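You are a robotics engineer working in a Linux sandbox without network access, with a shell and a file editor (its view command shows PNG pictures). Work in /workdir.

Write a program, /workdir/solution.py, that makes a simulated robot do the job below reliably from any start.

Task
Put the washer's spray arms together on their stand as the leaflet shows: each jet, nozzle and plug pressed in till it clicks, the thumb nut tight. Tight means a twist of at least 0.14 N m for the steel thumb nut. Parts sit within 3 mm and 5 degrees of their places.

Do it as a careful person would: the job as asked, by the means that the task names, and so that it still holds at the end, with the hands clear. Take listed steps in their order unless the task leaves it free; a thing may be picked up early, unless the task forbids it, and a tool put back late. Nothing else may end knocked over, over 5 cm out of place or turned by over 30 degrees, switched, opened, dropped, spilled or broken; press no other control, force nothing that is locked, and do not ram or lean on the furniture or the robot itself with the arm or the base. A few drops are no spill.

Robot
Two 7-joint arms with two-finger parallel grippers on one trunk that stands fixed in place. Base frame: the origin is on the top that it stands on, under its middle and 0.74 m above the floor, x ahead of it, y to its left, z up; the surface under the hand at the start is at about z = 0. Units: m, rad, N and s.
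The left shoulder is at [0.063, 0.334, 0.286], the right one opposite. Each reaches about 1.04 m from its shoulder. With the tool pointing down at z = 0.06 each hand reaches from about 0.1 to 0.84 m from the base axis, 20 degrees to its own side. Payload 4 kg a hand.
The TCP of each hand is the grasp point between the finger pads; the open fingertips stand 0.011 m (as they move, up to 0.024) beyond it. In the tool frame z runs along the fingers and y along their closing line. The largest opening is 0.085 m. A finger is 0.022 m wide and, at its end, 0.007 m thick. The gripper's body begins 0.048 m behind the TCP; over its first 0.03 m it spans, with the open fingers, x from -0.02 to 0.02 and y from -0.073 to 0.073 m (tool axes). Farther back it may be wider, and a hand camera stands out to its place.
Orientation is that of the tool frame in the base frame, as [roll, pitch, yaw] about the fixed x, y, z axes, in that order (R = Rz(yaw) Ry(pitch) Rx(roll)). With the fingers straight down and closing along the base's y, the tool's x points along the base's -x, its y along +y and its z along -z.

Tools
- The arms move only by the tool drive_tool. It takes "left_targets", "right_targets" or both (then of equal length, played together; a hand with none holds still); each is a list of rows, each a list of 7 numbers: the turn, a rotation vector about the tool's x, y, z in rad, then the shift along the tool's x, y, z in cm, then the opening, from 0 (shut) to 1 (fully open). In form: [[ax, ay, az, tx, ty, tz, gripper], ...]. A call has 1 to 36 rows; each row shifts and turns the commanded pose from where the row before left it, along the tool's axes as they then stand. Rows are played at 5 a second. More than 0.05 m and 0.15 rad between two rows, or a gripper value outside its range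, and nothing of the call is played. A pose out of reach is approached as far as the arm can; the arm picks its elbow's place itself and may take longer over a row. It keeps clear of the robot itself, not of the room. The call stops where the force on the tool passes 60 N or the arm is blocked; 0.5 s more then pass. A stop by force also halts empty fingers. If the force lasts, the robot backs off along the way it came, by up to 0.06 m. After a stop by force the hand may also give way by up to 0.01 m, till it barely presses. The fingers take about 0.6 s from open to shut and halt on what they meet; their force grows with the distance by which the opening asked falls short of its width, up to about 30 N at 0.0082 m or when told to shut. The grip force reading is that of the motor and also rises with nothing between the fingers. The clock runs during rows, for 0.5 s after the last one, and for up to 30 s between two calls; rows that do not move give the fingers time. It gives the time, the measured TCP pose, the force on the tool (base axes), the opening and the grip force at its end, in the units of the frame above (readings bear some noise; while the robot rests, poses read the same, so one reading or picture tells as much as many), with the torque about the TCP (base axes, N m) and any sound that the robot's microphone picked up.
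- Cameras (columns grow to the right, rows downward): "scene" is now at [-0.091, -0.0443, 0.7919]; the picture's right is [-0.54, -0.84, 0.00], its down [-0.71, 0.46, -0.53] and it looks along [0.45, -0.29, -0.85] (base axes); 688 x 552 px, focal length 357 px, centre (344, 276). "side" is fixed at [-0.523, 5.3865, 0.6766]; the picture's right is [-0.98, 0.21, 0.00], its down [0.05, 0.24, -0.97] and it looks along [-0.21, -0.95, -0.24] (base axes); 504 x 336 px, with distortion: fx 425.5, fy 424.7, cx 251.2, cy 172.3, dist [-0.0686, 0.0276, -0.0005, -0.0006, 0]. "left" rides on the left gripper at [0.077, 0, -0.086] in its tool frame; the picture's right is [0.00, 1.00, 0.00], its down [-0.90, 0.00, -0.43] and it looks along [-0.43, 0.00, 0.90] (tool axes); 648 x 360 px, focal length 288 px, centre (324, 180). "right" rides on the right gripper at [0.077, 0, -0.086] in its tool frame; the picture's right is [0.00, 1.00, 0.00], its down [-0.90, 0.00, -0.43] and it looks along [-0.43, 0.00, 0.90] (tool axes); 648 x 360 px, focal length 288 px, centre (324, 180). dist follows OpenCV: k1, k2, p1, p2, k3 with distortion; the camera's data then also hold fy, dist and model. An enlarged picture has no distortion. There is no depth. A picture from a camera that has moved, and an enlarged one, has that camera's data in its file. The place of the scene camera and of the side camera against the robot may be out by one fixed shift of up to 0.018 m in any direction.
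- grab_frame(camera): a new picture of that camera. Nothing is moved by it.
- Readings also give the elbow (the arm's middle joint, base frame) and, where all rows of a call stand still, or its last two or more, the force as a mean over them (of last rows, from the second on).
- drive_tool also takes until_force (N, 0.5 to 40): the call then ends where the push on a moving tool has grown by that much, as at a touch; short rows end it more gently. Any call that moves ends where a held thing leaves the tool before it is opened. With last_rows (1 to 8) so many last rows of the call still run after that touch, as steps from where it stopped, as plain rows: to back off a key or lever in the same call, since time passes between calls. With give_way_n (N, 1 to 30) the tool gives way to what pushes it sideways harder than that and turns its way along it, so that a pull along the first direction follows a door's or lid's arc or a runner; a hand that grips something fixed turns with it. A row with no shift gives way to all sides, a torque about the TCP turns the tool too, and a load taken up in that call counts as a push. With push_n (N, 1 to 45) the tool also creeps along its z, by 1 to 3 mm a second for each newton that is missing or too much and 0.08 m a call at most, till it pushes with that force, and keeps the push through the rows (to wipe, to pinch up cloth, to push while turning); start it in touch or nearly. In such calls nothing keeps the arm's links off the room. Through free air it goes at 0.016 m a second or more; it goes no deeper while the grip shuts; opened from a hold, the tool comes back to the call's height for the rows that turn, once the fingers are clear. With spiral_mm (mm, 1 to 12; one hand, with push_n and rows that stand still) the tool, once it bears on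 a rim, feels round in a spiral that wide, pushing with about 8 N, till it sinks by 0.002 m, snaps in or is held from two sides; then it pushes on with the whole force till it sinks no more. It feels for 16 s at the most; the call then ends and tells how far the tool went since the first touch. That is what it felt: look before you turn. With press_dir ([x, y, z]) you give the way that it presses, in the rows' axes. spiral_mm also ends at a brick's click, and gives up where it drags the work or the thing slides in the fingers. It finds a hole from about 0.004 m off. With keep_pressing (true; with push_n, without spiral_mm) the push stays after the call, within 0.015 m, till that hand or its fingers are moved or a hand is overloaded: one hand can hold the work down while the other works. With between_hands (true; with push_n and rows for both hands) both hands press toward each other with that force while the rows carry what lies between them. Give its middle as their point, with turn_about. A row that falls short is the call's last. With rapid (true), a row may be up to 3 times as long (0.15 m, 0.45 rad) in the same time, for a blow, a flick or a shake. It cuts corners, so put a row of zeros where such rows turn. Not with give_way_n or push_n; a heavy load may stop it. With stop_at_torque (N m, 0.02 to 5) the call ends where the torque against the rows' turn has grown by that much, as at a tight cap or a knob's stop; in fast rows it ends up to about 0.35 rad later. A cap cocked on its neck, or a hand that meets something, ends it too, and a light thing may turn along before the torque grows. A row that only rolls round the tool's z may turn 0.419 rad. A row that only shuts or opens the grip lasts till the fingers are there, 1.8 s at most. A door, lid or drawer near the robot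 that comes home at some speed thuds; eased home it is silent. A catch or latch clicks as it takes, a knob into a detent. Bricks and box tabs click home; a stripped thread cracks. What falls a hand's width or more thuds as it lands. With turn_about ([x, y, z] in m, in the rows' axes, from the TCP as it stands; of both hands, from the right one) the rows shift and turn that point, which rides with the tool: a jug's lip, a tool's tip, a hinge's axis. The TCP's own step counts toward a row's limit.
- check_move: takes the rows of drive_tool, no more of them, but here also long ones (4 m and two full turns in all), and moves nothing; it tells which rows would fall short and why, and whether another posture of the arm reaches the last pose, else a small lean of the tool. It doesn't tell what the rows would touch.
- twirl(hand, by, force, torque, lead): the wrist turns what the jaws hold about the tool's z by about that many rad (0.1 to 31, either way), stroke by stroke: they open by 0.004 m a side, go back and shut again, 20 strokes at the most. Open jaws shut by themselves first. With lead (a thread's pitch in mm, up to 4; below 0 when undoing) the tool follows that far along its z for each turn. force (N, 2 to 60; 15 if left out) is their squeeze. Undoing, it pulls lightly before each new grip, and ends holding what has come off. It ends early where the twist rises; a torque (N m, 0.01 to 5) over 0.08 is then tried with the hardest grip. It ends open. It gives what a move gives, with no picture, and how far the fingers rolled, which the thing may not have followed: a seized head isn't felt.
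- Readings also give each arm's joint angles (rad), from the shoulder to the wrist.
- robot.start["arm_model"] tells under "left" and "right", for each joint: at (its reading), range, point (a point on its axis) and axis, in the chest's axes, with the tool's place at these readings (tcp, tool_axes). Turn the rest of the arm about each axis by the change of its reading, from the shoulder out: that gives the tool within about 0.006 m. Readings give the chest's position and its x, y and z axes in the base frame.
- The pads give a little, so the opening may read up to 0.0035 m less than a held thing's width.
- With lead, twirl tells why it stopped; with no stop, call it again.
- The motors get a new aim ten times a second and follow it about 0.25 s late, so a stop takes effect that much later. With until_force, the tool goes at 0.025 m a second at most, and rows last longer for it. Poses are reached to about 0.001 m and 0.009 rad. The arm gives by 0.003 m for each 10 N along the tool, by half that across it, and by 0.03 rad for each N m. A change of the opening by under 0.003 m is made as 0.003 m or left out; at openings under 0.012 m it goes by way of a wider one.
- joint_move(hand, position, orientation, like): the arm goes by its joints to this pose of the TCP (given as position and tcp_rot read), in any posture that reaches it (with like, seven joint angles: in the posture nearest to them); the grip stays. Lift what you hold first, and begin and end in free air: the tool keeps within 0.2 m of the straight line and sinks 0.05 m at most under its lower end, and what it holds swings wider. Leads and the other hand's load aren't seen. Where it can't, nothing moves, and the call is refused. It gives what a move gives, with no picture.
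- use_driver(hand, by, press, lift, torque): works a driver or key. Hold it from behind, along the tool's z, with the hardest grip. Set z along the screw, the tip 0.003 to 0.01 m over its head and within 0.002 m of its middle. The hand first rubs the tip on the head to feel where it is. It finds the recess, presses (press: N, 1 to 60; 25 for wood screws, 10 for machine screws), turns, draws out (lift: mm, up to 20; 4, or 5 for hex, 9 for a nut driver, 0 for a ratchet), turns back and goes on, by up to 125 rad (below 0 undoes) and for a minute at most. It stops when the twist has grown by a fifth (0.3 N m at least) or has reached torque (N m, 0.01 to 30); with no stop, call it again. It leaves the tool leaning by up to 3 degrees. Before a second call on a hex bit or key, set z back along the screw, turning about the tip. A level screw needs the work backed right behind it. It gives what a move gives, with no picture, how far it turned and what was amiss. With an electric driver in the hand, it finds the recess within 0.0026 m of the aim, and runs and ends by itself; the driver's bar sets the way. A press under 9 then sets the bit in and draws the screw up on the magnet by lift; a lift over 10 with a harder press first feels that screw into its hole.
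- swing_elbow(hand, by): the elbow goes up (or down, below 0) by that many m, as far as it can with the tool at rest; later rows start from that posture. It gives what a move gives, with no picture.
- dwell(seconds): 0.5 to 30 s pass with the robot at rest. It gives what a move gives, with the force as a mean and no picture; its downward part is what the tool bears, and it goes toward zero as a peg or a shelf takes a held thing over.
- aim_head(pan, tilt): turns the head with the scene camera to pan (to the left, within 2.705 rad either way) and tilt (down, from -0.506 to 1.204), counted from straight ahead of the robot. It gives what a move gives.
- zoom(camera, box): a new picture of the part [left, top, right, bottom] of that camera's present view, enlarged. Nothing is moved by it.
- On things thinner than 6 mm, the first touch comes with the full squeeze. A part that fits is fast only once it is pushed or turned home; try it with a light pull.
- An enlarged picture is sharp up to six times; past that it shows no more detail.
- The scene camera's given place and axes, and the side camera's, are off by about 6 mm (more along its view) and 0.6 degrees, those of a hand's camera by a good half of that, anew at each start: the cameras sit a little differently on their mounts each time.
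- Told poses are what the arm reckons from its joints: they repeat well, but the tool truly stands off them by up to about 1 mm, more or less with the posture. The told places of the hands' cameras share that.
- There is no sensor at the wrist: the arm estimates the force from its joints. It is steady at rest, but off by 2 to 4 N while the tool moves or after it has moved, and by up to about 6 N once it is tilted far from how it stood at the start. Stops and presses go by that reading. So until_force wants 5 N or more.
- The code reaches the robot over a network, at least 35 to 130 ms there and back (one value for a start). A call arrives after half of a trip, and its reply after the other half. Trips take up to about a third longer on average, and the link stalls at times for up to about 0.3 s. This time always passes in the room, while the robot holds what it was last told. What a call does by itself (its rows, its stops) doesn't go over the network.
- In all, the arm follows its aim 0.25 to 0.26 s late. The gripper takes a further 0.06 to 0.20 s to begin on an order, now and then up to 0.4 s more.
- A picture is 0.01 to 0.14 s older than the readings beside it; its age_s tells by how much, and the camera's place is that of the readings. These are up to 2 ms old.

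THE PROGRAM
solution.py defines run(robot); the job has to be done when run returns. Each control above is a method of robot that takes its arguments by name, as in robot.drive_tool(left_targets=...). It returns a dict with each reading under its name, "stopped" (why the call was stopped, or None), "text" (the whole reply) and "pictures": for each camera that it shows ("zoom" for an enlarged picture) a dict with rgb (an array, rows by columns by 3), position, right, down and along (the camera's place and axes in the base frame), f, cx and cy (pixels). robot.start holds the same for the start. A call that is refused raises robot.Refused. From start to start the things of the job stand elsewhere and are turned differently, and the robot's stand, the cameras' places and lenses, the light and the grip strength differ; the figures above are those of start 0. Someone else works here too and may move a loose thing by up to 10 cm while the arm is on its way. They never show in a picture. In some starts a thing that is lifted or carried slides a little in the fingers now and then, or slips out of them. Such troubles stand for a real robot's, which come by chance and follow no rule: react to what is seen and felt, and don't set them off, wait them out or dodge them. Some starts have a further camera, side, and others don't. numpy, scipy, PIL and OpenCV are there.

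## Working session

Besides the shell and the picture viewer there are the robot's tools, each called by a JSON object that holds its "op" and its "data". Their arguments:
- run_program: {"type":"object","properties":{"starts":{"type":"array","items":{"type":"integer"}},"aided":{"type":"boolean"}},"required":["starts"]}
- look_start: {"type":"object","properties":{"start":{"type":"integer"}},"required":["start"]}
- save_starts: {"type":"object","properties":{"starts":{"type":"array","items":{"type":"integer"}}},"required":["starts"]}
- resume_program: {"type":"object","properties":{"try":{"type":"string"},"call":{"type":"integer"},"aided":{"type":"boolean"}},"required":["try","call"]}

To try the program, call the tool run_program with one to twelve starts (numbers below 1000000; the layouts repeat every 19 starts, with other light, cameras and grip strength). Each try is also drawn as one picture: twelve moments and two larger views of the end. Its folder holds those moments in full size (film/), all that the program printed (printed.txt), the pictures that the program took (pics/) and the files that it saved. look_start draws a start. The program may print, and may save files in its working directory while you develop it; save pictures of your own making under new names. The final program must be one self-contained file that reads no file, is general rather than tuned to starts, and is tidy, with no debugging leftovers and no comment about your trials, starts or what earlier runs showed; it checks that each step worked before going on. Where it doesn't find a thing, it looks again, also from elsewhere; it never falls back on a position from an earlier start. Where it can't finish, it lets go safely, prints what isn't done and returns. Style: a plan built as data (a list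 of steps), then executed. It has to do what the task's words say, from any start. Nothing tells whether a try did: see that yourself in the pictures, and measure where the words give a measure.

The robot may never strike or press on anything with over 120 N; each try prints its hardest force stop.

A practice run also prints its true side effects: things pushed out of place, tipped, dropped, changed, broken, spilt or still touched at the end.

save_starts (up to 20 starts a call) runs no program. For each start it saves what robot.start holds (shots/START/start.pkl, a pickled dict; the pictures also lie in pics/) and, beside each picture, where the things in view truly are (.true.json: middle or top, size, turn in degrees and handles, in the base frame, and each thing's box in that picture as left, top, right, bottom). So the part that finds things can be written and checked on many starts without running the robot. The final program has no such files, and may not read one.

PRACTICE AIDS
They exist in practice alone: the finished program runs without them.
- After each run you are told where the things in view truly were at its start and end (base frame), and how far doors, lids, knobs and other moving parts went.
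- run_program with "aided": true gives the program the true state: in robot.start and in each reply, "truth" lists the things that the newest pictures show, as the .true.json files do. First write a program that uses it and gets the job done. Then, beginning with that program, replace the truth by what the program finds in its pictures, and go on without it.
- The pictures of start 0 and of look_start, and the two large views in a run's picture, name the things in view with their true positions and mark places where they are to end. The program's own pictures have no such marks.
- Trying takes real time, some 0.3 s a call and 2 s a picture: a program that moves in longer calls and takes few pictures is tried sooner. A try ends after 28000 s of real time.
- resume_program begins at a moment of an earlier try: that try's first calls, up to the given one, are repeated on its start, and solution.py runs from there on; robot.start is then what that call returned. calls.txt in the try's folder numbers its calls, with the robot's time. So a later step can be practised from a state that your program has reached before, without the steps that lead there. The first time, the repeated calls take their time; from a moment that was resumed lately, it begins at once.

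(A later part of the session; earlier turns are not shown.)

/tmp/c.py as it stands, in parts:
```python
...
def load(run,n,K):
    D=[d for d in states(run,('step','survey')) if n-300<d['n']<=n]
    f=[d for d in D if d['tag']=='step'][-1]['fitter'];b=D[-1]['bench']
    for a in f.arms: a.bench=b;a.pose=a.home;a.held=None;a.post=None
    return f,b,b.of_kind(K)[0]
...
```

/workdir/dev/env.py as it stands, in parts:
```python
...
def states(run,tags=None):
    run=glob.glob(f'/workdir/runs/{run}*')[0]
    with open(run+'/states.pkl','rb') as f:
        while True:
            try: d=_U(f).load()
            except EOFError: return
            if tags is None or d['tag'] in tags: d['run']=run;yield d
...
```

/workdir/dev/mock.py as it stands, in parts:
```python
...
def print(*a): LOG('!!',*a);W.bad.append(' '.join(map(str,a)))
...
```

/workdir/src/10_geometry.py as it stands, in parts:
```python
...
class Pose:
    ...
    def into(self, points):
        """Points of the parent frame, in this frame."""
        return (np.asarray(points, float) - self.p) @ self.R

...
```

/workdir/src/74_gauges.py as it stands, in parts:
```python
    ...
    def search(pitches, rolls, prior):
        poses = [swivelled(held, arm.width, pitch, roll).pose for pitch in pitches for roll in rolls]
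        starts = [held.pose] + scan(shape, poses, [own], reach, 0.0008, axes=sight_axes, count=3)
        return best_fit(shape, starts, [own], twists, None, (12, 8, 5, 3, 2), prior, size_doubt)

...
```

View /workdir/pics/m.png

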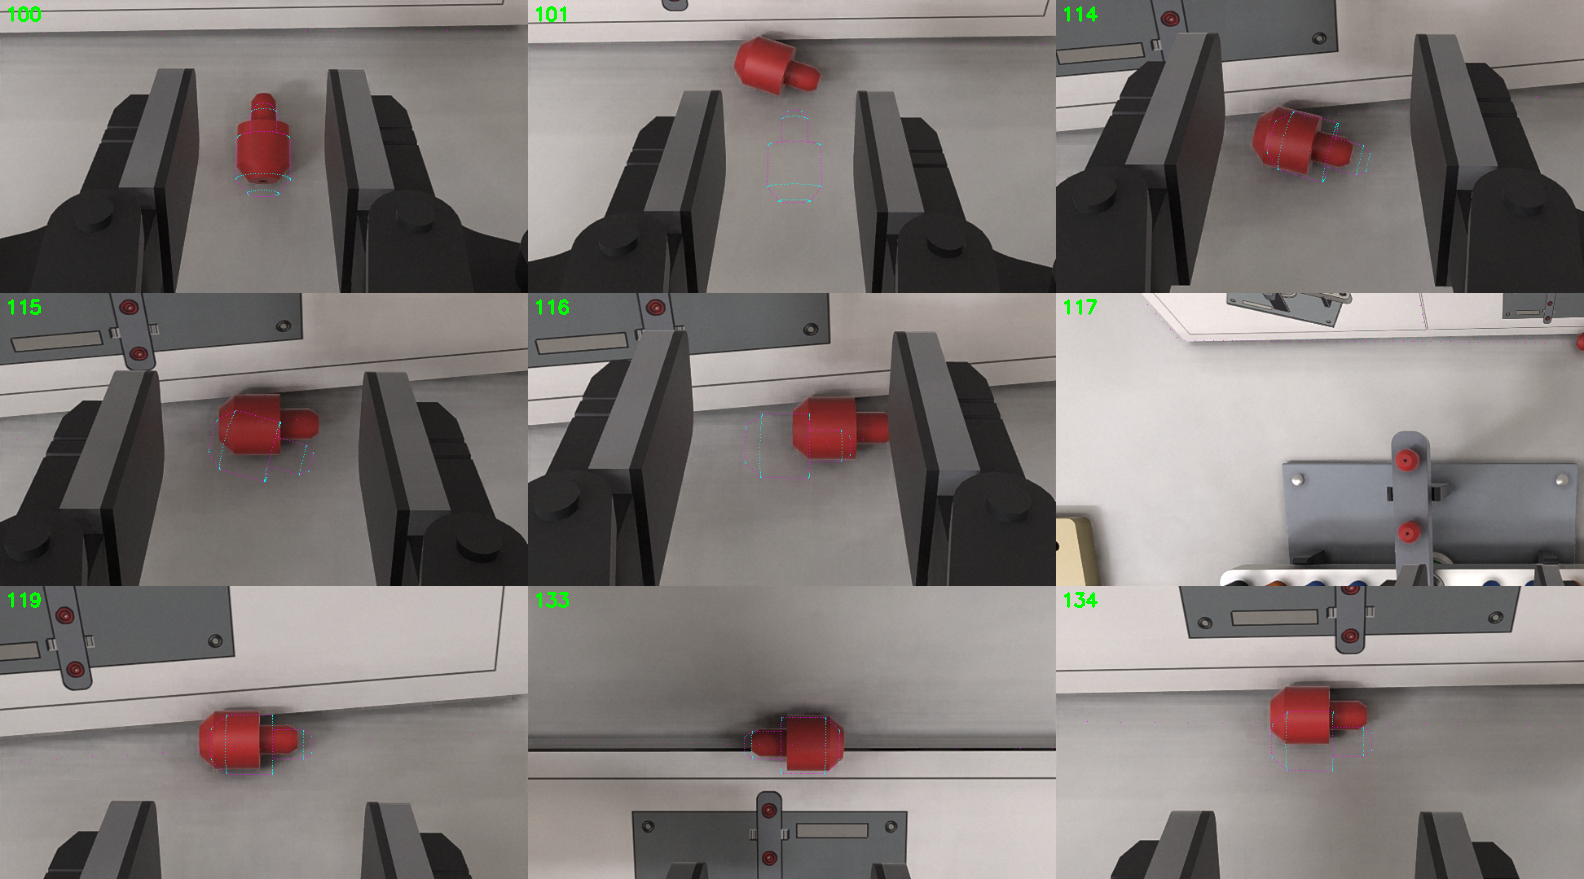

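```bash
cd /workdir && cat > /tmp/d10.py <<'E'
exec(open('dev/env.py').read())
import re
T={}
for f in glob.glob('shots/*/pics/*.true.json'):
    s=int(f.split('/')[1])%19
    J=json.load(open(f));J=J if isinstance(J,list) else J.get('things',J)
    for t in J:
        if 'leaflet' in t['name']: T[s]=t
print(T[16])
for run in sorted(glob.glob('runs/05[07]_start*')):
    s=int(run.split('start')[1]);t=T.get(s%19)
    m=re.search(r'stand \[ *(\S+) +(\S+).*yaw (\S+) leaflet \[ *(\S+) +(\S+)',open(run+'/log.txt').read())
    sc=next(states(run[5:],('surveyed',)))['scout'];L=sc.bench.stand*sc.bench.leaflet
    print(s,s%19,'merit %.2f'%sc.leaflet_merit,np.round(L.into(np.array(t['centre']))*1000,1),'yaw %.1f'%(math.degrees(L.yaw)-t['yaw']-90))
E
python3 /tmp/d10.py
```

```text
Traceback (most recent call last):
  File "/tmp/d10.py", line 9, in <module>
    print(T[16])
          ~^^^^
KeyError: 16
```

```bash
cd /workdir && ls src dev backup && cat dev/build.sh && wc -l src/* && diff -rq src backup/src_057 && echo same
```

```text
backup:
src_038
src_041
src_043
src_044pre
src_049
src_052pre
src_055
src_057

dev:
base0.py
base1.py
build.sh
cal0.py
cover.py
det0.py
drop.py
ed.py
env.py
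exp.py
exp_flip.py
exp_grasp.py
fing.py
hooks.py
iktest.py
jm.py
jm2.py
landed.py
layouts.py
meas.py
mock.py
mockpatch.py
mocks.sh
mont.py
near.py
noise.py
partfit.py
phys1.py
phys2.py
phys3.py
phys4.py
physbase.py
refused.py
short.py
show.sh
slips.py
standfit.py
stats.py
stop.py
survey_exp.py
t1.py
tri.py

src:
00_head.py
10_geometry.py
20_view.py
30_solids.py
32_shapes.py
34_fit.py
40_robot_model.py
42_router.py
50_parts.py
52_bench.py
54_detect.py
60_arm.py
62_grasps.py
70_scout.py
72_planner.py
74_gauges.py
80_fitter.py
90_plan.py
#!/bin/bash
cd /workdir; python3 - "$@" <<'P'
import glob,sys
parts=[open(f).read().strip('\n') for f in sorted(glob.glob('src/*.py'))+sys.argv[1:]]
open('solution.py','w').write(parts[0]+'\n\n'+'\n\n\n'.join(parts[1:])+'\n')
P
python3 -c "import ast;ast.parse(open('/workdir/solution.py').read())"
    14 src/00_head.py
   120 src/10_geometry.py
   111 src/20_view.py
   105 src/30_solids.py
   107 src/32_shapes.py
   120 src/34_fit.py
   139 src/40_robot_model.py
   113 src/42_router.py
   178 src/50_parts.py
   115 src/52_bench.py
   220 src/54_detect.py
   288 src/60_arm.py
   149 src/62_grasps.py
   118 src/70_scout.py
   299 src/72_planner.py
    78 src/74_gauges.py
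   489 src/80_fitter.py
   118 src/90_plan.py
  2881 total
same
```

```bash
cd /workdir && grep -n -i "leaflet" src/* | cut -c1-170
```

```text
src/00_head.py:1:"""Put the washer's spray arms together on their stand, as the leaflet shows."""
src/50_parts.py:34:def leaflet_shape():
src/50_parts.py:35:    """The lines along the leaflet's foot, from the middle of it; it leans back toward x."""
src/50_parts.py:108:STAND, LEAFLET = stand_shape(), leaflet_shape()
src/52_bench.py:8:    """The stand; the leaflet and the work place, given in the stand's frame; and the parts, loose or fitted."""
src/52_bench.py:10:    def __init__(self, stand, leaflet):
src/52_bench.py:11:        self.stand, self.leaflet = stand, leaflet
src/52_bench.py:26:        """The skirting, the walls, the next work place, the robot's mast and the leaflet."""
src/52_bench.py:37:        return solids + moved(LEAFLET.solids, stand * self.leaflet, 0.002)
src/54_detect.py:25:    """The bench round the stand and the leaflet that a view from high above shows, or None."""
src/54_detect.py:31:        starts = scan(LEAFLET, poses, [view], (0.08, 0.12, 0), 0.005, count=5)
src/54_detect.py:32:        leaflet = best_fit(LEAFLET, starts, [view], freedom((0.01, 0.01, 0.002), (0.005, 0.01, 0.04)),
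src/54_detect.py:34:        if min(stand.support, leaflet.support) > 0.45 and min(stand.seen, leaflet.seen) > 0.4:
src/54_detect.py:35:            behind = stand.pose.inverse() * leaflet.pose
src/70_scout.py:16:        self.leaflet_merit, self.searches = 0.1, 0
src/70_scout.py:78:    def place_leaflet(self, views):
src/70_scout.py:79:        """Measure the leaflet again, if these views show it better than any before."""
src/70_scout.py:81:        result = best_fit(LEAFLET, [bench.stand * bench.leaflet], views,
src/70_scout.py:83:        if result.support > 0.65 and result.support * result.seen > self.leaflet_merit:
src/70_scout.py:84:            behind, self.leaflet_merit = bench.stand.inverse() * result.pose, result.support * result.seen
src/70_scout.py:85:            bench.leaflet = flat_pose(*behind.p[:2], behind.yaw)
src/70_scout.py:95:                self.place_leaflet(views)
src/90_plan.py:6:LEAFLET_ORDER = [
src/90_plan.py:63:        for place in LEAFLET_ORDER:
src/90_plan.py:68:        self.scout.survey([place.kind for place in LEAFLET_ORDER])
src/90_plan.py:96:    *[Step(f"fit the {place.kind.name}", Job.fit, (place,), attempts=12) for place in LEAFLET_ORDER],
```

```bash
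cd /workdir && cat src/50_parts.py src/52_bench.py
```

```text
# ---------------------------------------------------------------- the stand and the parts (sizes in mm)

PLATE_TOP, FLANGE_TOP, SPINDLE_TOP = 0.006, 0.024, 0.1175
SADDLE_HALF, NUT_HUB = 0.00565, 0.0051
PLATE_HALF = np.array([0.104, 0.134])
HOLE_RADII = (4.65, 3.7)
SADDLES = ((106.0, 24.8, 33.7, 43.6, 0.0), (82.8, 18.7, 79.4, 88.8, math.pi / 2))


def box(low, high):
    return block(Pose(), np.array(low) / 1000, np.array(high) / 1000)


def saddle(distance, half_width, seat, top, yaw):
    """A fork that holds a spray arm, across the y axis and then turned by `yaw`."""
    ear = [(half_width, top - 2), (half_width - 2, top), (half_width - 3.7, top), (half_width - 5.7, top - 2),
           (half_width - 5.7, seat)]
    shape = prism([(-half_width, 6), (half_width, 6), *ear, *[(-x, y) for x, y in ear[::-1]]], -5.65, 5.65, 0.003)
    shape.solids = [box((-half_width, 6, -5.65), (half_width, seat, 5.65))] + [
        box((side * half_width, seat, -5.65), (side * (half_width - 5.7), top, 5.65)) for side in (1, -1)]
    return shape.at(flat_pose(0, 0, yaw) * Pose((0.0, distance / 1000, 0.0), turn((math.pi / 2, 0.0, 0.0))))


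def stand_shape():
    shape = prism(rounded(208, 267.5, 1, 1), 0, 6, 0.005)
    shape.solids = [box((-104, -134, 0), (104, 134, 6))]
    shape += lathe([(24, 6), (24, 10), (20, 10), (20, 24), (7, 24), (7, 102), (4, 106), (4, 116.5), (3, 117.5),
                    (0, 117.5)], 0.002)
    for *sizes, yaw in SADDLES:
        shape += saddle(*sizes, yaw) + saddle(*sizes, yaw + math.pi)
    return shape


def leaflet_shape():
    """The lines along the leaflet's foot, from the middle of it; it leans back toward x."""
    shape = line((0, -210, 0), (0, 210, 0), 0.008)
    for y, low in ((-210, 0), (0, 8), (210, 0)):
        shape += line((0, y, low), (0, y, 45), 0.008)
    shape.solids = [box((0, -214, 0), (30, 214, 297)), box((-6, -220, 45), (36, 220, 303))]
    shape = shape.at(Pose((0.0, 0.0, 0.006), about_y(math.radians(30.3))))
    shape.solids += [box((0, -214, 0), (60, 214, 6)), box((60, -214, 0), (199, 214, 100)),
                     box((110, -220, 100), (199, 220, 196))]
    return shape


def pad_shape(opening):
    """The edges of the finger pads that the hand's own camera sees."""
    inner, tip = 500 * opening + 3.6 * opening, 1000 * fingertip(opening)
    base, shape = tip - 37.5, Shape()
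    for side in (1, -1):
        for (x0, y0, z0), (x1, y1, z1) in (
                ((11, 6.65, base + 1), (11, 6.65, tip - 8)), ((11, 1.55, base + 1), (11, 1.55, tip - 5)),
                ((11, 2, base), (11, 6, base)), ((9.4, 1, tip - 1), (9.4, 6, tip - 1)),
                ((-11, 0, base + 3), (-11, 0, tip - 7)), ((-6, 0, tip), (6, 0, tip)),
                ((10, 1.55, base), (-10, 1.55, base))):
            shape += line((x0, side * (inner + y0), z0), (x1, side * (inner + y1), z1), 0.0007)
    return shape


class Kind:
    """A sort of part. Its form is a washer or a bar, with the origin under its middle, or a peg, with the origin
    in its shoulder, the head up and the stem down. Its postures are the elevations of its axis in which it usually
    lies; the odd ones are those in which it may come to rest after a fall."""

    def __init__(self, name, form, colour, shape, radius, height, **sizes):
        self.name, self.form, self.colour, self.shape = name, form, colour, shape
        self.radius, self.height = radius / 1000, height / 1000
        self.stem = sizes.get("stem", 0.0) / 1000
        self.ends = [(side * sizes.get("length", 0.0) / 2000, 0.0, 0.0) for side in (1, -1)]
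        self.barrel = sizes.get("barrel", height) / 1000
        self.holes = [side * x / 1000 for x in sizes.get("holes", ()) for side in (1, -1)]
        self.postures, self.odd_postures = sizes.get("postures", ()), sizes.get("odd_postures", ())
        self.points = np.vstack([surface(solid, 0.008) for solid in shape.solids])


def washer(name, colour, radius, height, hole, outer_chamfer, inner_chamfer, postures=(math.pi / 2,)):
    shape = lathe([(hole, 0), (radius - outer_chamfer, 0), (radius, outer_chamfer), (radius, height - outer_chamfer),
                   (radius - outer_chamfer, height), (hole + inner_chamfer, height), (hole, height - inner_chamfer),
                   (hole, 0)], 0.0015)
    shape.solids = [drum(Pose(), radius / 1000, 0.0, (height - inner_chamfer) / 1000)]
    odd_postures = (1.3, 0.3) if 0.0 in postures else (1.3, 1.05, 0.7, 0.35, 0.0)
    return Kind(name, "washer", colour, shape, radius, height, postures=postures, odd_postures=odd_postures)


def thumb_nut():
    """A knurled disc on a narrower hub."""
    shape = lathe([(4.35, 0.45), (4.8, 0), (8.45, 0), (9, 0.55), (9, 5.1), (14.2, 5.1), (14.95, 5.85), (14.95, 15.25),
                   (14.2, 16), (4.8, 16), (4.35, 15.55), (4.35, 0.45), (4.8, 0)], 0.0015)
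    shape.solids = [drum(Pose(), 0.009, 0.0, 0.01555), drum(Pose(), 0.01495, NUT_HUB, 0.01555)]
    return Kind("thumb nut", "washer", "steel", shape, 14.95, 16, postures=(math.pi / 2,), odd_postures=(1.3, 1.1))


def bar(name, colour, length, width, height, corner, holes, hole_radius, hub):
    shape = prism(rounded(length, width, corner), 0, height, 0.004) + hub
    shape.solids.append(box((1 - length / 2, -width / 2, 0), (length / 2 - 1, width / 2, height)))
    for x in holes:
        shape += bore(x, 0, height, hole_radius) + bore(-x, 0, height, hole_radius)
    return Kind(name, "bar", colour, shape, width / 2, height, length=length, holes=holes)


def peg(name, colour, radius, barrel, crown, height, stem_radius, stem):
    shape = lathe([(0, -stem), (stem_radius - 1.3, -stem), (stem_radius, 1.9 - stem), (stem_radius, 0), (radius, 0),
                   (radius, barrel), (crown, height), (0, height)], 0.0007)
    return Kind(name, "peg", colour, shape, radius, height, stem=stem, barrel=barrel, postures=(-math.pi / 2, 0.0),
                odd_postures=(-1.15, -0.7, -0.3, 0.3, 0.7))


STAND, LEAFLET = stand_shape(), leaflet_shape()
RING = washer("bearing ring", "green", 18, 10, 7.5, 0.7, 1.1)
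SLEEVE = washer("spacer sleeve", "black", 12.9, 22, 7.5, 0.5, 1.0, postures=(math.pi / 2, 0.0))
BUSH = washer("brass bush", "yellow", 13.95, 8, 7.5, 0.5, 1.0)
NUT, HUB_RIM = thumb_nut(), Shape(lathe([(9, -3), (9, -0.55), (8.45, 0), (6, 0)], 0.0007).creases, spacing=0.0007)
WASH_ARM = bar("wash arm", "steel", 340, 35.9, 18, 12, (154, 122, 90, 55), HOLE_RADII[0], lathe(
    [(16.3, 18), (16.3, 23.4), (15.7, 24), (8.7, 24), (7.7, 23), (7.7, 20)], 0.002))
RINSE_ARM = bar("rinse arm", "grey", 250, 24, 16, 8, (106, 58), HOLE_RADII[1], bore(0, 0, 16, 7.3))
PLUG = peg("black end plug", "black", 8.8, 12.5, 7.3, 14.05, 4.4, 10)
ORANGE_JET = peg("orange jet", "orange", 8.42, 11.1, 5.4, 15.1, 4.4, 10)
BLUE_JET = peg("blue jet", "blue", 8.42, 11.1, 5.4, 15.1, 4.4, 10)
NOZZLE = peg("red nozzle", "red", 6.88, 10.5, 4.0, 13.95, 3.4, 9)
KINDS = (WASH_ARM, RINSE_ARM, RING, SLEEVE, BUSH, NUT, PLUG, ORANGE_JET, BLUE_JET, NOZZLE)


class Thing:
    """A part at a pose, and how well the pictures bore that out."""

    def __init__(self, kind, pose, merit=1.0):
        self.kind, self.pose, self.merit = kind, pose, merit

    @property
    def middle(self):
        return self.pose.out((0.0, 0.0, self.kind.height / 2))

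    @property
    def axis(self):
        return self.pose.R[:, 2]

    @property
    def points(self):
        return self.pose.out(self.kind.points)

    @property
    def foot(self):
        return min(map(lowest, self.solids()))

    @property
    def is_lying(self):
        return abs(self.axis[2]) < 0.9

    @property
    def is_upturned_nut(self):
        return self.kind is NUT and bool(self.axis[2] < 0)

    @property
    def is_askew(self):
        """Whether it leans on something, or has come to rest in an odd way."""
        if self.kind.form == "bar":
            return self.pose.out(self.kind.ends)[:, 2].max() > 0.003
        elevation = math.asin(np.clip(self.axis[2], -1.0, 1.0))
        return all(abs(elevation - usual) > 0.1 for usual in self.kind.postures)

    def solids(self, margin=0.0):
        return moved(self.kind.shape.solids, self.pose, margin)

    def sinks_into(self, solids):
        return Solids(solids).clearance(np.vstack([self.points, self.middle])) < -0.003

    def overlaps(self, other):
        return self.sinks_into(other.solids()) or other.sinks_into(self.solids())


def solids_of(things, margin=0.0):
    return [solid for thing in things for solid in thing.solids(margin)]


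def resting(kind, middle, axis, level):
    """The pose of a part that rests at a level with its middle over a point."""
    pose = axis_pose(middle - axis * kind.height / 2, axis)
    return pose.raised(level - Thing(kind, pose).foot)
# ---------------------------------------------------------------- what is known of the bench

WORK_AREA = np.array([(-0.45, -0.62), (0.4, 0.64)])
BOARD_TOP = 0.014


class Bench:
    """The stand; the leaflet and the work place, given in the stand's frame; and the parts, loose or fitted."""

    def __init__(self, stand, leaflet):
        self.stand, self.leaflet = stand, leaflet
        self.boards, self.loose, self.fitted = [], [], []
        self.chart = Chart(stand.p[:2] + WORK_AREA[0], stand.p[:2] + WORK_AREA[1], 0.003)
        self.wood = np.zeros(self.chart.shape, bool)

    def holds(self, points, border=0.0):
        local = self.stand.into(points)[..., :2]
        return np.all((local > WORK_AREA[0] + border) & (local < WORK_AREA[1] - border), axis=-1)

    def is_on_spindle(self, thing):
        """Whether the spindle passes through a washer or bar that is not yet fitted, or points at it from close by."""
        is_free = thing.kind.form != "peg" and all(other.kind is not thing.kind for other in self.fitted)
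        return is_free and np.hypot(*self.stand.into(thing.pose.p)[:2]) < 0.01 and thing.pose.p[2] > 0.02

    def furniture(self):
        """The skirting, the walls, the next work place, the robot's mast and the leaflet."""
        stand = self.stand
        solids = [block(stand, (0.41, -1.0, 0.0), (0.6, 2.0, 0.1), 0.005),
                  block(stand, (0.42, -1.0, 0.0), (0.6, 2.0, 1.5), 0.008),
                  block(stand, (-1.0, -0.8, 0.0), (0.6, -0.635, 1.5), 0.015),
                  block(stand, (0.1, 0.68, 0.0), (0.41, 1.6, 0.27), 0.015),
                  block(stand, (-0.45, 0.68, 0.0), (0.1, 1.6, 0.06), 0.015),
                  drum(Pose(), 0.051, 0.0, 0.09, 0.003),
                  block(Pose(), (-0.16, -0.028, 0.085), (0.079, 0.028, 0.111), 0.004),
                  block(Pose(), (-0.12, -0.02, 0.1), (0.02, 0.02, 0.6), 0.02),
                  block(Pose(), (-0.12, -0.045, 0.6), (0.045, 0.045, 0.9), 0.015)]
        return solids + moved(LEAFLET.solids, stand * self.leaflet, 0.002)

    def solids(self):
        plate, *uprights = moved(STAND.solids, self.stand)
        return (self.furniture() + self.boards + [plate] + moved(uprights, Pose(), 0.001)
                + solids_of(self.loose, 0.001) + solids_of(self.fitted))

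    def shelves(self):
        """The level faces that a part may lie on, as boxes, the highest first."""
        boxes = moved(STAND.solids[:1], self.stand) + self.boards
        boxes += [thing.solids()[-1] for thing in self.loose + self.fitted if thing.kind.form == "bar"]
        return sorted(boxes, key=lambda shelf: -shelf.pose.p[2] - shelf.half[2])

    def levels_along(self, view, pixel, height):
        """Each level on which a thing may rest that shows at a pixel with a point `height` over its foot,
        with that point."""
        found = []
        for shelf in self.shelves():
            level = shelf.pose.p[2] + shelf.half[2]
            point = view.on_plane(pixel, level + height)
            if level + height < view.eye.p[2] and np.all(np.abs(shelf.pose.into(point)[:2]) < shelf.half[:2]):
                found.append((level, point))
                if level < 0.03:
                    return found
        return found + [(0.0, view.on_plane(pixel, height))]

    def level_under(self, thing):
        for shelf in self.shelves():
            level = shelf.pose.p[2] + shelf.half[2]
            if level < thing.middle[2] and np.all(np.abs(shelf.pose.into(thing.middle)[:2]) < shelf.half[:2]):
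                return level
        return 0.0

    def footing(self, thing):
        """The level from which the grasps of a thing are reckoned."""
        level = self.level_under(thing)
        if thing.is_askew:
            return max(level, thing.foot if thing.is_lying else thing.middle[2] - thing.kind.height / 2)
        return level if thing.foot < level + 0.004 else thing.foot

    def note_boards(self, view, is_wood, is_clear):
        """Add a view's wooden pixels to the chart, and box in each wooden patch."""
        points = np.concatenate([self.chart.points(0.002), self.chart.points(BOARD_TOP)])
        seen, wood = (np.minimum(*np.split(view.sample(np.float32(mask), view.pixels(points), cv2.BORDER_CONSTANT), 2))
                      for mask in (is_clear, is_wood))
        is_steep = unit(view.eye.p - self.chart.points(0.0))[..., 2] > 0.65
        self.wood = np.where(is_steep & (seen > 0.99), wood > 0.3, self.wood)
        patches = ndimage.binary_opening(ndimage.binary_closing(self.wood), iterations=2)
        labels, count = ndimage.label(patches)
        self.boards = []
        for label in range(1, count + 1):
            cells = np.argwhere(labels == label)
            if len(cells) * self.chart.cell ** 2 > 0.0015:
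                (x, y), sides, angle = cv2.minAreaRect(self.chart.place(cells, 0.0)[:, :2].astype(np.float32))
                half = np.array(sides) / 2 + self.chart.cell / 2
                frame = flat_pose(x, y, math.radians(angle))
                self.boards.append(block(frame, (*-half, 0.0), (*half, BOARD_TOP), 0.001))

    def note(self, thing):
        """Take in a sighting: of things that claim the same room, a bar stays, or else the better seen one."""
        def rank(one):
            return one.kind.form == "bar", one.merit

        rivals = [known for known in self.loose
                  if known.kind is thing.kind and thing.kind.form == "bar" or known.overlaps(thing)]
        if all(rank(thing) > rank(rival) for rival in rivals):
            self.loose = [known for known in self.loose if known not in rivals] + [thing]

    @contextlib.contextmanager
    def without(self, thing):
        loose = self.loose
        self.loose = [other for other in loose if other is not thing]
        try:
            yield
        finally:
            self.loose = loose

    def of_kind(self, kind):
        return [thing for thing in self.loose if thing.kind is kind]
```

```bash
cd /workdir && cat src/54_detect.py src/70_scout.py
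```

```text
# ---------------------------------------------------------------- finding things in pictures

HUES = {"red": (-60, -12), "orange": (-16, 17), "yellow": (5, 50), "green": (75, 145), "blue": (160, 215)}
NEW_MERIT, KNOWN_MERIT, SURE_MERIT = 0.47, 0.33, 0.65
ODD_LEVELS = np.arange(0.008, 0.1, 0.012)


def plate_places(view):
    """The likeliest places of the stand's grey-blue plate in a view from high above, with their scores."""
    chart = Chart((0.1, -0.9), (0.8, 0.9), 0.004)
    pixels = view.pixels(chart.points(PLATE_TOP))
    colours, inside = view.sample(view.log, pixels), view.holds(pixels)
    if not inside.any():
        return []
    bright, warm, _ = shades(colours - np.median(colours[inside], 0))
    plate = np.clip((-warm - 0.06) / 0.1, 0, 1) * (bright < 0.05) * (bright > -1.0) * (warm > -0.6) * inside
    beyond = (np.abs(np.stack(np.indices((91, 91)), -1) - 45) * chart.cell - PLATE_HALF).max(-1)
    within, around = beyond < 0, (beyond > 0.004) & (beyond < 0.03)
    kernel = within / within.sum() - around / around.sum()
    scores = cv2.filter2D(plate.astype(np.float32), -1, kernel.astype(np.float32), borderType=cv2.BORDER_CONSTANT)
    return [(score, chart.place(cell[::-1], 0.0)) for score, cell in peaks(scores, 30, 0.2)[:2]]


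def find_bench(view):
    """The bench round the stand and the leaflet that a view from high above shows, or None."""
    for _, place in plate_places(view):
        poses = [flat_pose(*place[:2], a) for a in (-0.06, 0, 0.06)]
        starts = scan(STAND, poses, [view], (0.03, 0.03, 0), 0.003, count=3)
        stand = best_fit(STAND, starts, [view], freedom((0.01, 0.01, 0.006), (0.008, 0.008, 0.02)), reaches=(4, 3, 2))
        poses = [stand.pose * flat_pose(0.19, 0, a) for a in np.linspace(-0.2, 0.2, 9)]
        starts = scan(LEAFLET, poses, [view], (0.08, 0.12, 0), 0.005, count=5)
        leaflet = best_fit(LEAFLET, starts, [view], freedom((0.01, 0.01, 0.002), (0.005, 0.01, 0.04)),
                           reaches=(4, 3, 2))
        if min(stand.support, leaflet.support) > 0.45 and min(stand.seen, leaflet.seen) > 0.4:
            behind = stand.pose.inverse() * leaflet.pose
            return Bench(flat_pose(*stand.pose.p[:2], stand.pose.yaw), flat_pose(*behind.p[:2], behind.yaw))
    return None


def camera_mount(pictures):
    """Where a hand's camera truly sits, from pictures of the finger pads, each with its opening."""
    sights = [(pad_shape(opening), View(picture, CAMERA_MOUNT)) for picture, opening in pictures]
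    starts = scan(sights[0][0], [Pose()], [sights[0][1]], (0.012, 0.012, 0.012), 0.0015, count=3)
    fits = [fit(sights, Pose(), freedom([0.005] * 3, [0.007] * 3), None, start, (12, 8, 4, 3, 2)) for start in starts]
    best = max(fits, key=lambda result: result.support)
    return best.pose.inverse() * CAMERA_MOUNT, best.support


def peaks(image, radius, least):
    """The local maxima of an image over `least`, highest first, as (value, (column, row))."""
    is_top = (image >= ndimage.maximum_filter(image, 2 * round(radius) + 1)) & (image > least)
    labels, count = ndimage.label(is_top)
    found = [(float(image[round(v), round(u)]), np.array([u, v]))
             for v, u in ndimage.center_of_mass(is_top, labels, range(1, count + 1))]
    return sorted(found, key=lambda entry: -entry[0])


class Survey:
    """One view of the bench, read for the parts that lie in it."""

    def __init__(self, view, bench):
        self.view, self.bench, self.masks = view, bench, {}
        self.fixed = moved(STAND.solids[1:], bench.stand) + solids_of(bench.fitted)
        self.known = self.fixed + bench.furniture() + view.screen.members
        ground = view.on_plane(np.stack(np.indices((view.height, view.width))[::-1], -1), 0.0)
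        bars = solids_of(thing for thing in bench.fitted if thing.kind.form == "bar")
        hidden = view.cover(solids_of(thing for thing in bench.fitted if thing.kind.form != "bar")
                            + bench.furniture() + view.screen.members) | view.cover(self.fixed) & ~view.cover(bars)
        self.is_clear = bench.holds(ground) & ~ndimage.binary_dilation(hidden, iterations=2)
        self.scale = 1 / view.pixel_size(ground[view.height // 2, view.width // 2])
        table = self.is_clear & ~view.cover(bench.shelves())
        self.table_share = table.mean()
        white = np.median(view.log[table if self.table_share > 0.05 else np.ones_like(table)], 0)
        self.bright, warm, green = shades(view.log - white)
        self.hue, self.strength = np.degrees(np.arctan2(1.15 * green, warm)), np.hypot(1.15 * green, warm)

    def darkness(self, size):
        """By how much each pixel is darker than what lies round it within `size`."""
        across = 2 * round(size * self.scale / 2) + 1
        return cv2.morphologyEx(self.bright, cv2.MORPH_BLACKHAT, np.ones((across, across), np.uint8))

    def hue_between(self, low, high):
        return (self.hue - low) % 360 < high - low

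    def mask(self, colour):
        if colour not in self.masks:
            self.masks[colour] = self.pixels_of(colour)
        return self.masks[colour]

    def pixels_of(self, colour):
        if colour == "black":
            return (self.strength < 0.45) & ((self.darkness(0.06) > 0.55) | (self.bright < -1.2))
        if colour == "wood":
            return (self.strength > 0.2) & (self.strength < 0.8) & self.hue_between(5, 55) & (self.bright > -0.95)
        return (self.strength > 0.45) & self.hue_between(*HUES[colour])

    def blobs(self, colour, size):
        """The pixels round which a colour gathers, the plainest first."""
        share = cv2.GaussianBlur((self.mask(colour) & self.is_clear).astype(np.float32), (0, 0), size * self.scale)
        return [pixel for _, pixel in peaks(share, 1.6 * size * self.scale, 0.3)[:10]]

    def holes(self):
        """The pixels of small dark spots."""
        dark = cv2.GaussianBlur(self.darkness(0.02) * (self.strength < 0.9), (0, 0), 0.002 * self.scale)
        return [pixel for _, pixel in peaks(dark * self.is_clear, 0.008 * self.scale, 0.25)[:60]]

    def colour_match(self, thing):
        """How well a thing's outline is filled by its colour, and no more than that, from 0 to 1.
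        Shadows round a black thing do not count against it, as long as they are lighter."""
        colour, body = thing.kind.colour, self.view.cover(thing.solids())
        inside = body & self.is_clear
        if colour in ("steel", "grey"):
            return float(np.mean(self.strength[inside] < 0.33)) if inside.any() else 0.0
        outside, mask = ndimage.distance_transform_edt(~body) / self.scale, self.mask(colour)
        around = (outside > 0.002) & (outside < 0.006) & self.is_clear
        if not inside.any() or not around.any():
            return 0.0
        alike = mask & (self.bright < np.median(self.bright[inside]) + 0.3) if colour == "black" else mask
        return min(1.0, mask[inside].mean() / (0.85 if thing.kind.form == "peg" else 0.7)) * (1 - alike[around].mean())

    def judge(self, kind, starts):
        """The thing of this kind that fits best from one of these poses, with its merit."""
        is_askew = Thing(kind, starts[0]).is_askew
        result = best_fit(kind.shape, starts, [self.view], lying_freedom(kind, is_askew), Solids(self.known),
                          (8, 6, 4, 3, 2) if is_askew else (4, 3, 2))
        thing, seen = Thing(kind, result.pose), min(1.0, result.seen / (0.55 if kind.form == "bar" else 0.8))
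        thing.merit = result.support * self.colour_match(thing) * seen * (0.85 if is_askew else 1.0)
        return self.which_way_up(thing) if kind is NUT and thing.axis[2] > 0.99 and thing.merit > KNOWN_MERIT else thing

    def which_way_up(self, nut):
        """An upturned nut has much the same outline, but shows the rim of its hub within that."""
        disc = nut.pose.out((0.0, 0.0, (NUT_HUB + NUT.height) / 2))
        hub = Pose(self.view.on_plane(self.view.pixels(disc), disc[2] - NUT_HUB)).at_height(nut.pose.p[2] + NUT.height)
        rim = best_fit(HUB_RIM, [hub], [self.view], freedom((0.0003, 0.0003, 0.0)), None, (3, 2))
        return Thing(NUT, hub * Pose(R=about_y(math.pi)), nut.merit) if rim.support > 0.5 else nut

    def posed(self, kind, places, elevations):
        """Readings of a washer or peg that rests at one of some places, with its axis at one of some elevations."""
        axes, reach = [axis for elevation in elevations for axis in directions(elevation)], 0.6 * kind.radius
        for level, point in places:
            poses = [resting(kind, point, axis, level) for axis in axes]
            starts = scan(kind.shape, poses, [self.view], (reach, reach, 0), 0.0012, count=max(2, len(elevations)))
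            yield self.judge(kind, starts)

    def small_part(self, kind, pixel, height, is_sought):
        """The best reading of a blob as a washer or peg."""
        places = self.bench.levels_along(self.view, pixel, height)
        thing = likeliest(thing for posture in kind.postures for thing in self.posed(kind, places, [posture]))
        if is_sought and thing.merit < SURE_MERIT:
            return likeliest([thing, *self.posed(kind, places, kind.odd_postures)])
        return thing

    def bars(self, kind, holes, level):
        """Readings of a bar at a level, wherever its row of holes lies well on the dark spots."""
        spots = np.array([self.view.on_plane(pixel, level + kind.height) for pixel in holes]).reshape(-1, 3)
        places, found = np.array(kind.holes + [0.0]), []
        for a, b in itertools.combinations(spots, 2):
            gap = np.linalg.norm(b - a)
            for first in places[np.abs(places[None] - places[:, None] - gap).min(1) < 0.003] if gap > 0.025 else ():
                row = a + (places - first)[:, None] * (b - a) / gap
                misses = np.linalg.norm(row[:, None] - spots, axis=2).min(1)
                if np.sum(misses < 0.004) >= 3:
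                    pose = flat_pose(*row[-1, :2], math.atan2(b[1] - a[1], b[0] - a[0]), level)
                    found.append((np.maximum(1 - misses / 0.008, 0).sum(), pose))
        starts = []
        for _, pose in sorted(found, key=lambda entry: -entry[0]):
            if len(starts) < 4 and all(np.linalg.norm(pose.p - start.p) > 0.01 for start in starts):
                starts.append(pose)
        return [self.judge(kind, [start]) for start in starts]

    def sightings(self, kind, holes, is_sought):
        if kind.form == "bar":
            found = self.bars(kind, holes, 0.0)
            if is_sought and all(thing.merit < SURE_MERIT for thing in found):
                found += [thing for level in ODD_LEVELS for thing in self.bars(kind, holes, level)]
            return found
        if kind is NUT:
            bars = [thing for thing in self.bench.loose + self.bench.fitted if thing.kind.form == "bar"]
            drilled = self.view.cover(self.bench.boards + solids_of(bars))
            return [self.small_part(kind, pixel, kind.height, is_sought) for pixel in holes
                    if not drilled[round(pixel[1]), round(pixel[0])]]
        size = (0.55 if kind.form == "peg" else 0.75) * kind.radius
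        return [self.small_part(kind, pixel, kind.height / 2, is_sought and rank < 5)
                for rank, pixel in enumerate(self.blobs(kind.colour, size))]

    def is_in_view(self, thing):
        others = Solids(self.known + solids_of(known for known in self.bench.loose if known is not thing))
        share = visible_edges(thing.kind.shape, thing.pose, self.view, others)[-1]
        return share > (0.6 if thing.kind.form == "bar" else 0.85)

    def again(self, thing):
        """A new reading of a known thing."""
        lift = 0.0 if thing.is_askew else self.bench.level_under(thing) - thing.foot
        return self.judge(thing.kind, [thing.pose.raised(lift)])

    def take_in(self, sought=None, focus=None):
        """Note the boards and the parts, in place of the focus and of all that should be in view."""
        bench, holes = self.bench, self.holes()
        if self.table_share > 0.3:
            bench.note_boards(self.view, self.mask("wood"), self.is_clear)
        for kind in KINDS:
            expected = [thing for thing in bench.of_kind(kind) if thing is focus or self.is_in_view(thing)]
            bench.loose = [thing for thing in bench.loose if thing not in expected]
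            found = [thing for thing in self.sightings(kind, holes, kind is sought) if thing.merit > NEW_MERIT]
            for thing in found + [thing for thing in map(self.again, expected) if thing.merit > KNOWN_MERIT]:
                if bench.holds(thing.middle) and (bench.is_on_spindle(thing) or not thing.sinks_into(self.fixed)):
                    bench.note(thing)


def likeliest(things):
    return max(things, key=lambda thing: thing.merit)


def lying_freedom(kind, is_askew):
    """How far the pose of a part that rests on the bench may be off a first guess."""
    if not is_askew:
        return freedom((0.004, 0.004, 0.0006), (0.004, 0.004, 0.2 if kind.form == "peg" else 0.03))
    if kind.form == "bar":
        return freedom((0.006, 0.006, 0.008), (0.12, 0.12, 0.03))
    return freedom((0.004, 0.004, 0.002), (0.15, 0.15, 0.2))
# ---------------------------------------------------------------- looking round

SURVEY_BOXES = ((0, 0, 396, 220), (252, 0, 648, 220))

# How a camera is held to look round: its height, how far it looks ahead of straight down, and its turn.
Gaze = namedtuple("Gaze", "height slant twist", defaults=(0.06, 0.0))
SEARCH_GAZES = [Gaze(height, slant, twist + more) for more in (0.0, 0.2)
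                for height, slant, twist in ((0.42, 0.06, 0.4), (0.25, 0.8, 0.0), (0.28, 0.06, 0.0), (0.33, 0.4, 0.4))]


class Scout:
    """Takes the hands' cameras over the bench, and notes what they show."""

    def __init__(self, bench, arms):
        self.bench, self.arms = bench, arms
        self.leaflet_merit, self.searches = 0.1, 0

    def outlooks(self, arms, points, gaze):
        """Poses in which a camera looks down, each with its arm and the points that it would show."""
        pitch, ahead = gaze.height / 3.6, gaze.height * math.tan(gaze.slant)
        targets = np.unique(np.round(points[:, :2] / pitch), axis=0) * pitch
        fixed, fitted = self.bench.furniture() + [arm.foot for arm in self.arms], Solids(solids_of(self.bench.fitted))
        for arm in arms:
            for_hand, for_links = arm.obstacles(arm.other.resting_body())
            for target, yaw in itertools.product(targets, gaze.twist + YAWS[::3]):
                axes = tool_axes(yaw, 0.21 + gaze.slant)
                pose = Pose((*(target - ahead * heading(yaw)[:2]), gaze.height) - axes @ CAMERA_MOUNT.p, axes)
                if arm.ease(pose, for_links) > 0.3 and hand_gap(pose, arm.opening, for_hand) > 0.02:
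                    eye, (u, v) = pose.out(CAMERA_MOUNT.p), arm.frame_pixels(pose, points).T
                    shown = (np.abs(u - FRAME[0] / 2) < 260) & (v > 22) & (v < 198)
                    if shown.any():
                        screen = Solids(fixed + arm.link_solids(pose))
                        shown[shown] = ~screen.hide(eye, points[shown], 0.012) & ~fitted.hide(eye, points[shown], 0.003)
                        yield arm, pose, shown

    def views_of(self, points, gaze, least=0.008, arms=None):
        """Go from outlook to outlook, the most telling first, till the points are seen; yields the views of each."""
        outlooks, unseen = list(self.outlooks(arms or self.arms, points, gaze)), np.ones(len(points), bool)

        def worth(outlook):
            arm, pose, shown = outlook
            distance, angle = arm.pose.apart(pose)
            return np.sum(shown & unseen) / (1 + 0.4 * distance + 0.08 * angle + 0.3 * (not arm.other.is_parked))

        while outlooks:
            outlooks.sort(key=worth)
            arm, pose, shown = outlooks.pop()
            if np.sum(shown & unseen) <= least * len(points):
                return
            arm.take_turn()
            if not arm.travel(pose):
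                outlooks = [o for o in outlooks if o[0] is not arm or not o[1].is_near(pose, 0.15, 0.4)]
                continue
            if not arm.is_calibrated and not arm.held:
                arm.calibrate()
            if arm.is_calibrated:
                unseen &= ~shown
                yield [arm.look(box) for box in SURVEY_BOXES]

    def area(self, low=WORK_AREA[0], high=WORK_AREA[1], cell=0.04):
        """Points spread over a part of the work place, but for those under the furniture."""
        points = self.bench.stand.out(Chart(np.add(low, cell / 2), high, cell).points(0.01).reshape(-1, 3))
        solids = Solids(self.bench.furniture() + [arm.foot for arm in self.arms])
        return points[(solids.distances(points).min(0) > 0) & self.bench.holds(points)]

    def place_stand(self):
        """Measure the stand with a hand's camera. Tells whether that worked."""
        bench = self.bench
        for twist in (0.0, 0.4):
            for views in self.views_of(self.area(-PLATE_HALF, PLATE_HALF), Gaze(0.43, twist=twist)):
                starts = scan(STAND, [bench.stand], views, (0.036, 0.036, 0), 0.003, count=3)
                stand = best_fit(STAND, starts, views, freedom((0.01, 0.01, 0.0002), (0.0003, 0.0003, 0.03)))
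                if stand.support > 0.3 and stand.seen > 0.6:
                    bench.stand = flat_pose(*stand.pose.p[:2], stand.pose.yaw)
                    return True
        return False

    def place_leaflet(self, views):
        """Measure the leaflet again, if these views show it better than any before."""
        bench = self.bench
        result = best_fit(LEAFLET, [bench.stand * bench.leaflet], views,
                          freedom((0.005, 0.005, 0.0003), (0.001, 0.002, 0.015)), reaches=(10, 6, 4, 3, 2))
        if result.support > 0.65 and result.support * result.seen > self.leaflet_merit:
            behind, self.leaflet_merit = bench.stand.inverse() * result.pose, result.support * result.seen
            bench.leaflet = flat_pose(*behind.p[:2], behind.yaw)

    def take_in(self, views, sought=None, focus=None):
        for view in views:
            Survey(view, self.bench).take_in(sought, focus)

    def survey(self, wanted):
        """Look over the work place; its rim only if parts are still missing."""
        for low, high in ((WORK_AREA[0] + 0.09, WORK_AREA[1] - 0.11), WORK_AREA):
            for views in self.views_of(self.area(low, high), Gaze(0.45), least=0.025):
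                self.place_leaflet(views)
                self.take_in(views)
            if all(len(self.bench.of_kind(kind)) >= wanted.count(kind) for kind in wanted):
                return

    def calibrate(self):
        """See to it that the camera of each arm is calibrated, over the bench."""
        for arm in self.arms:
            if not arm.is_calibrated:
                self.take_in(next(self.views_of(self.area(), Gaze(0.36), arms=[arm]), []))

    def search(self, kind, count, near=None):
        """Look round a place, or else everywhere and each time in another way, till so many loose parts of a kind
        are known."""
        if near is None:
            points, gaze = self.area(cell=0.03), SEARCH_GAZES[self.searches % len(SEARCH_GAZES)]
            self.searches += 1
        else:
            middle = self.bench.stand.into(near)[:2]
            points, gaze = self.area(middle - 0.14, middle + 0.14, 0.02), Gaze(0.36)
        for views in self.views_of(points, gaze):
            self.take_in(views, kind)
            if len(self.bench.of_kind(kind)) >= count:
                return
```

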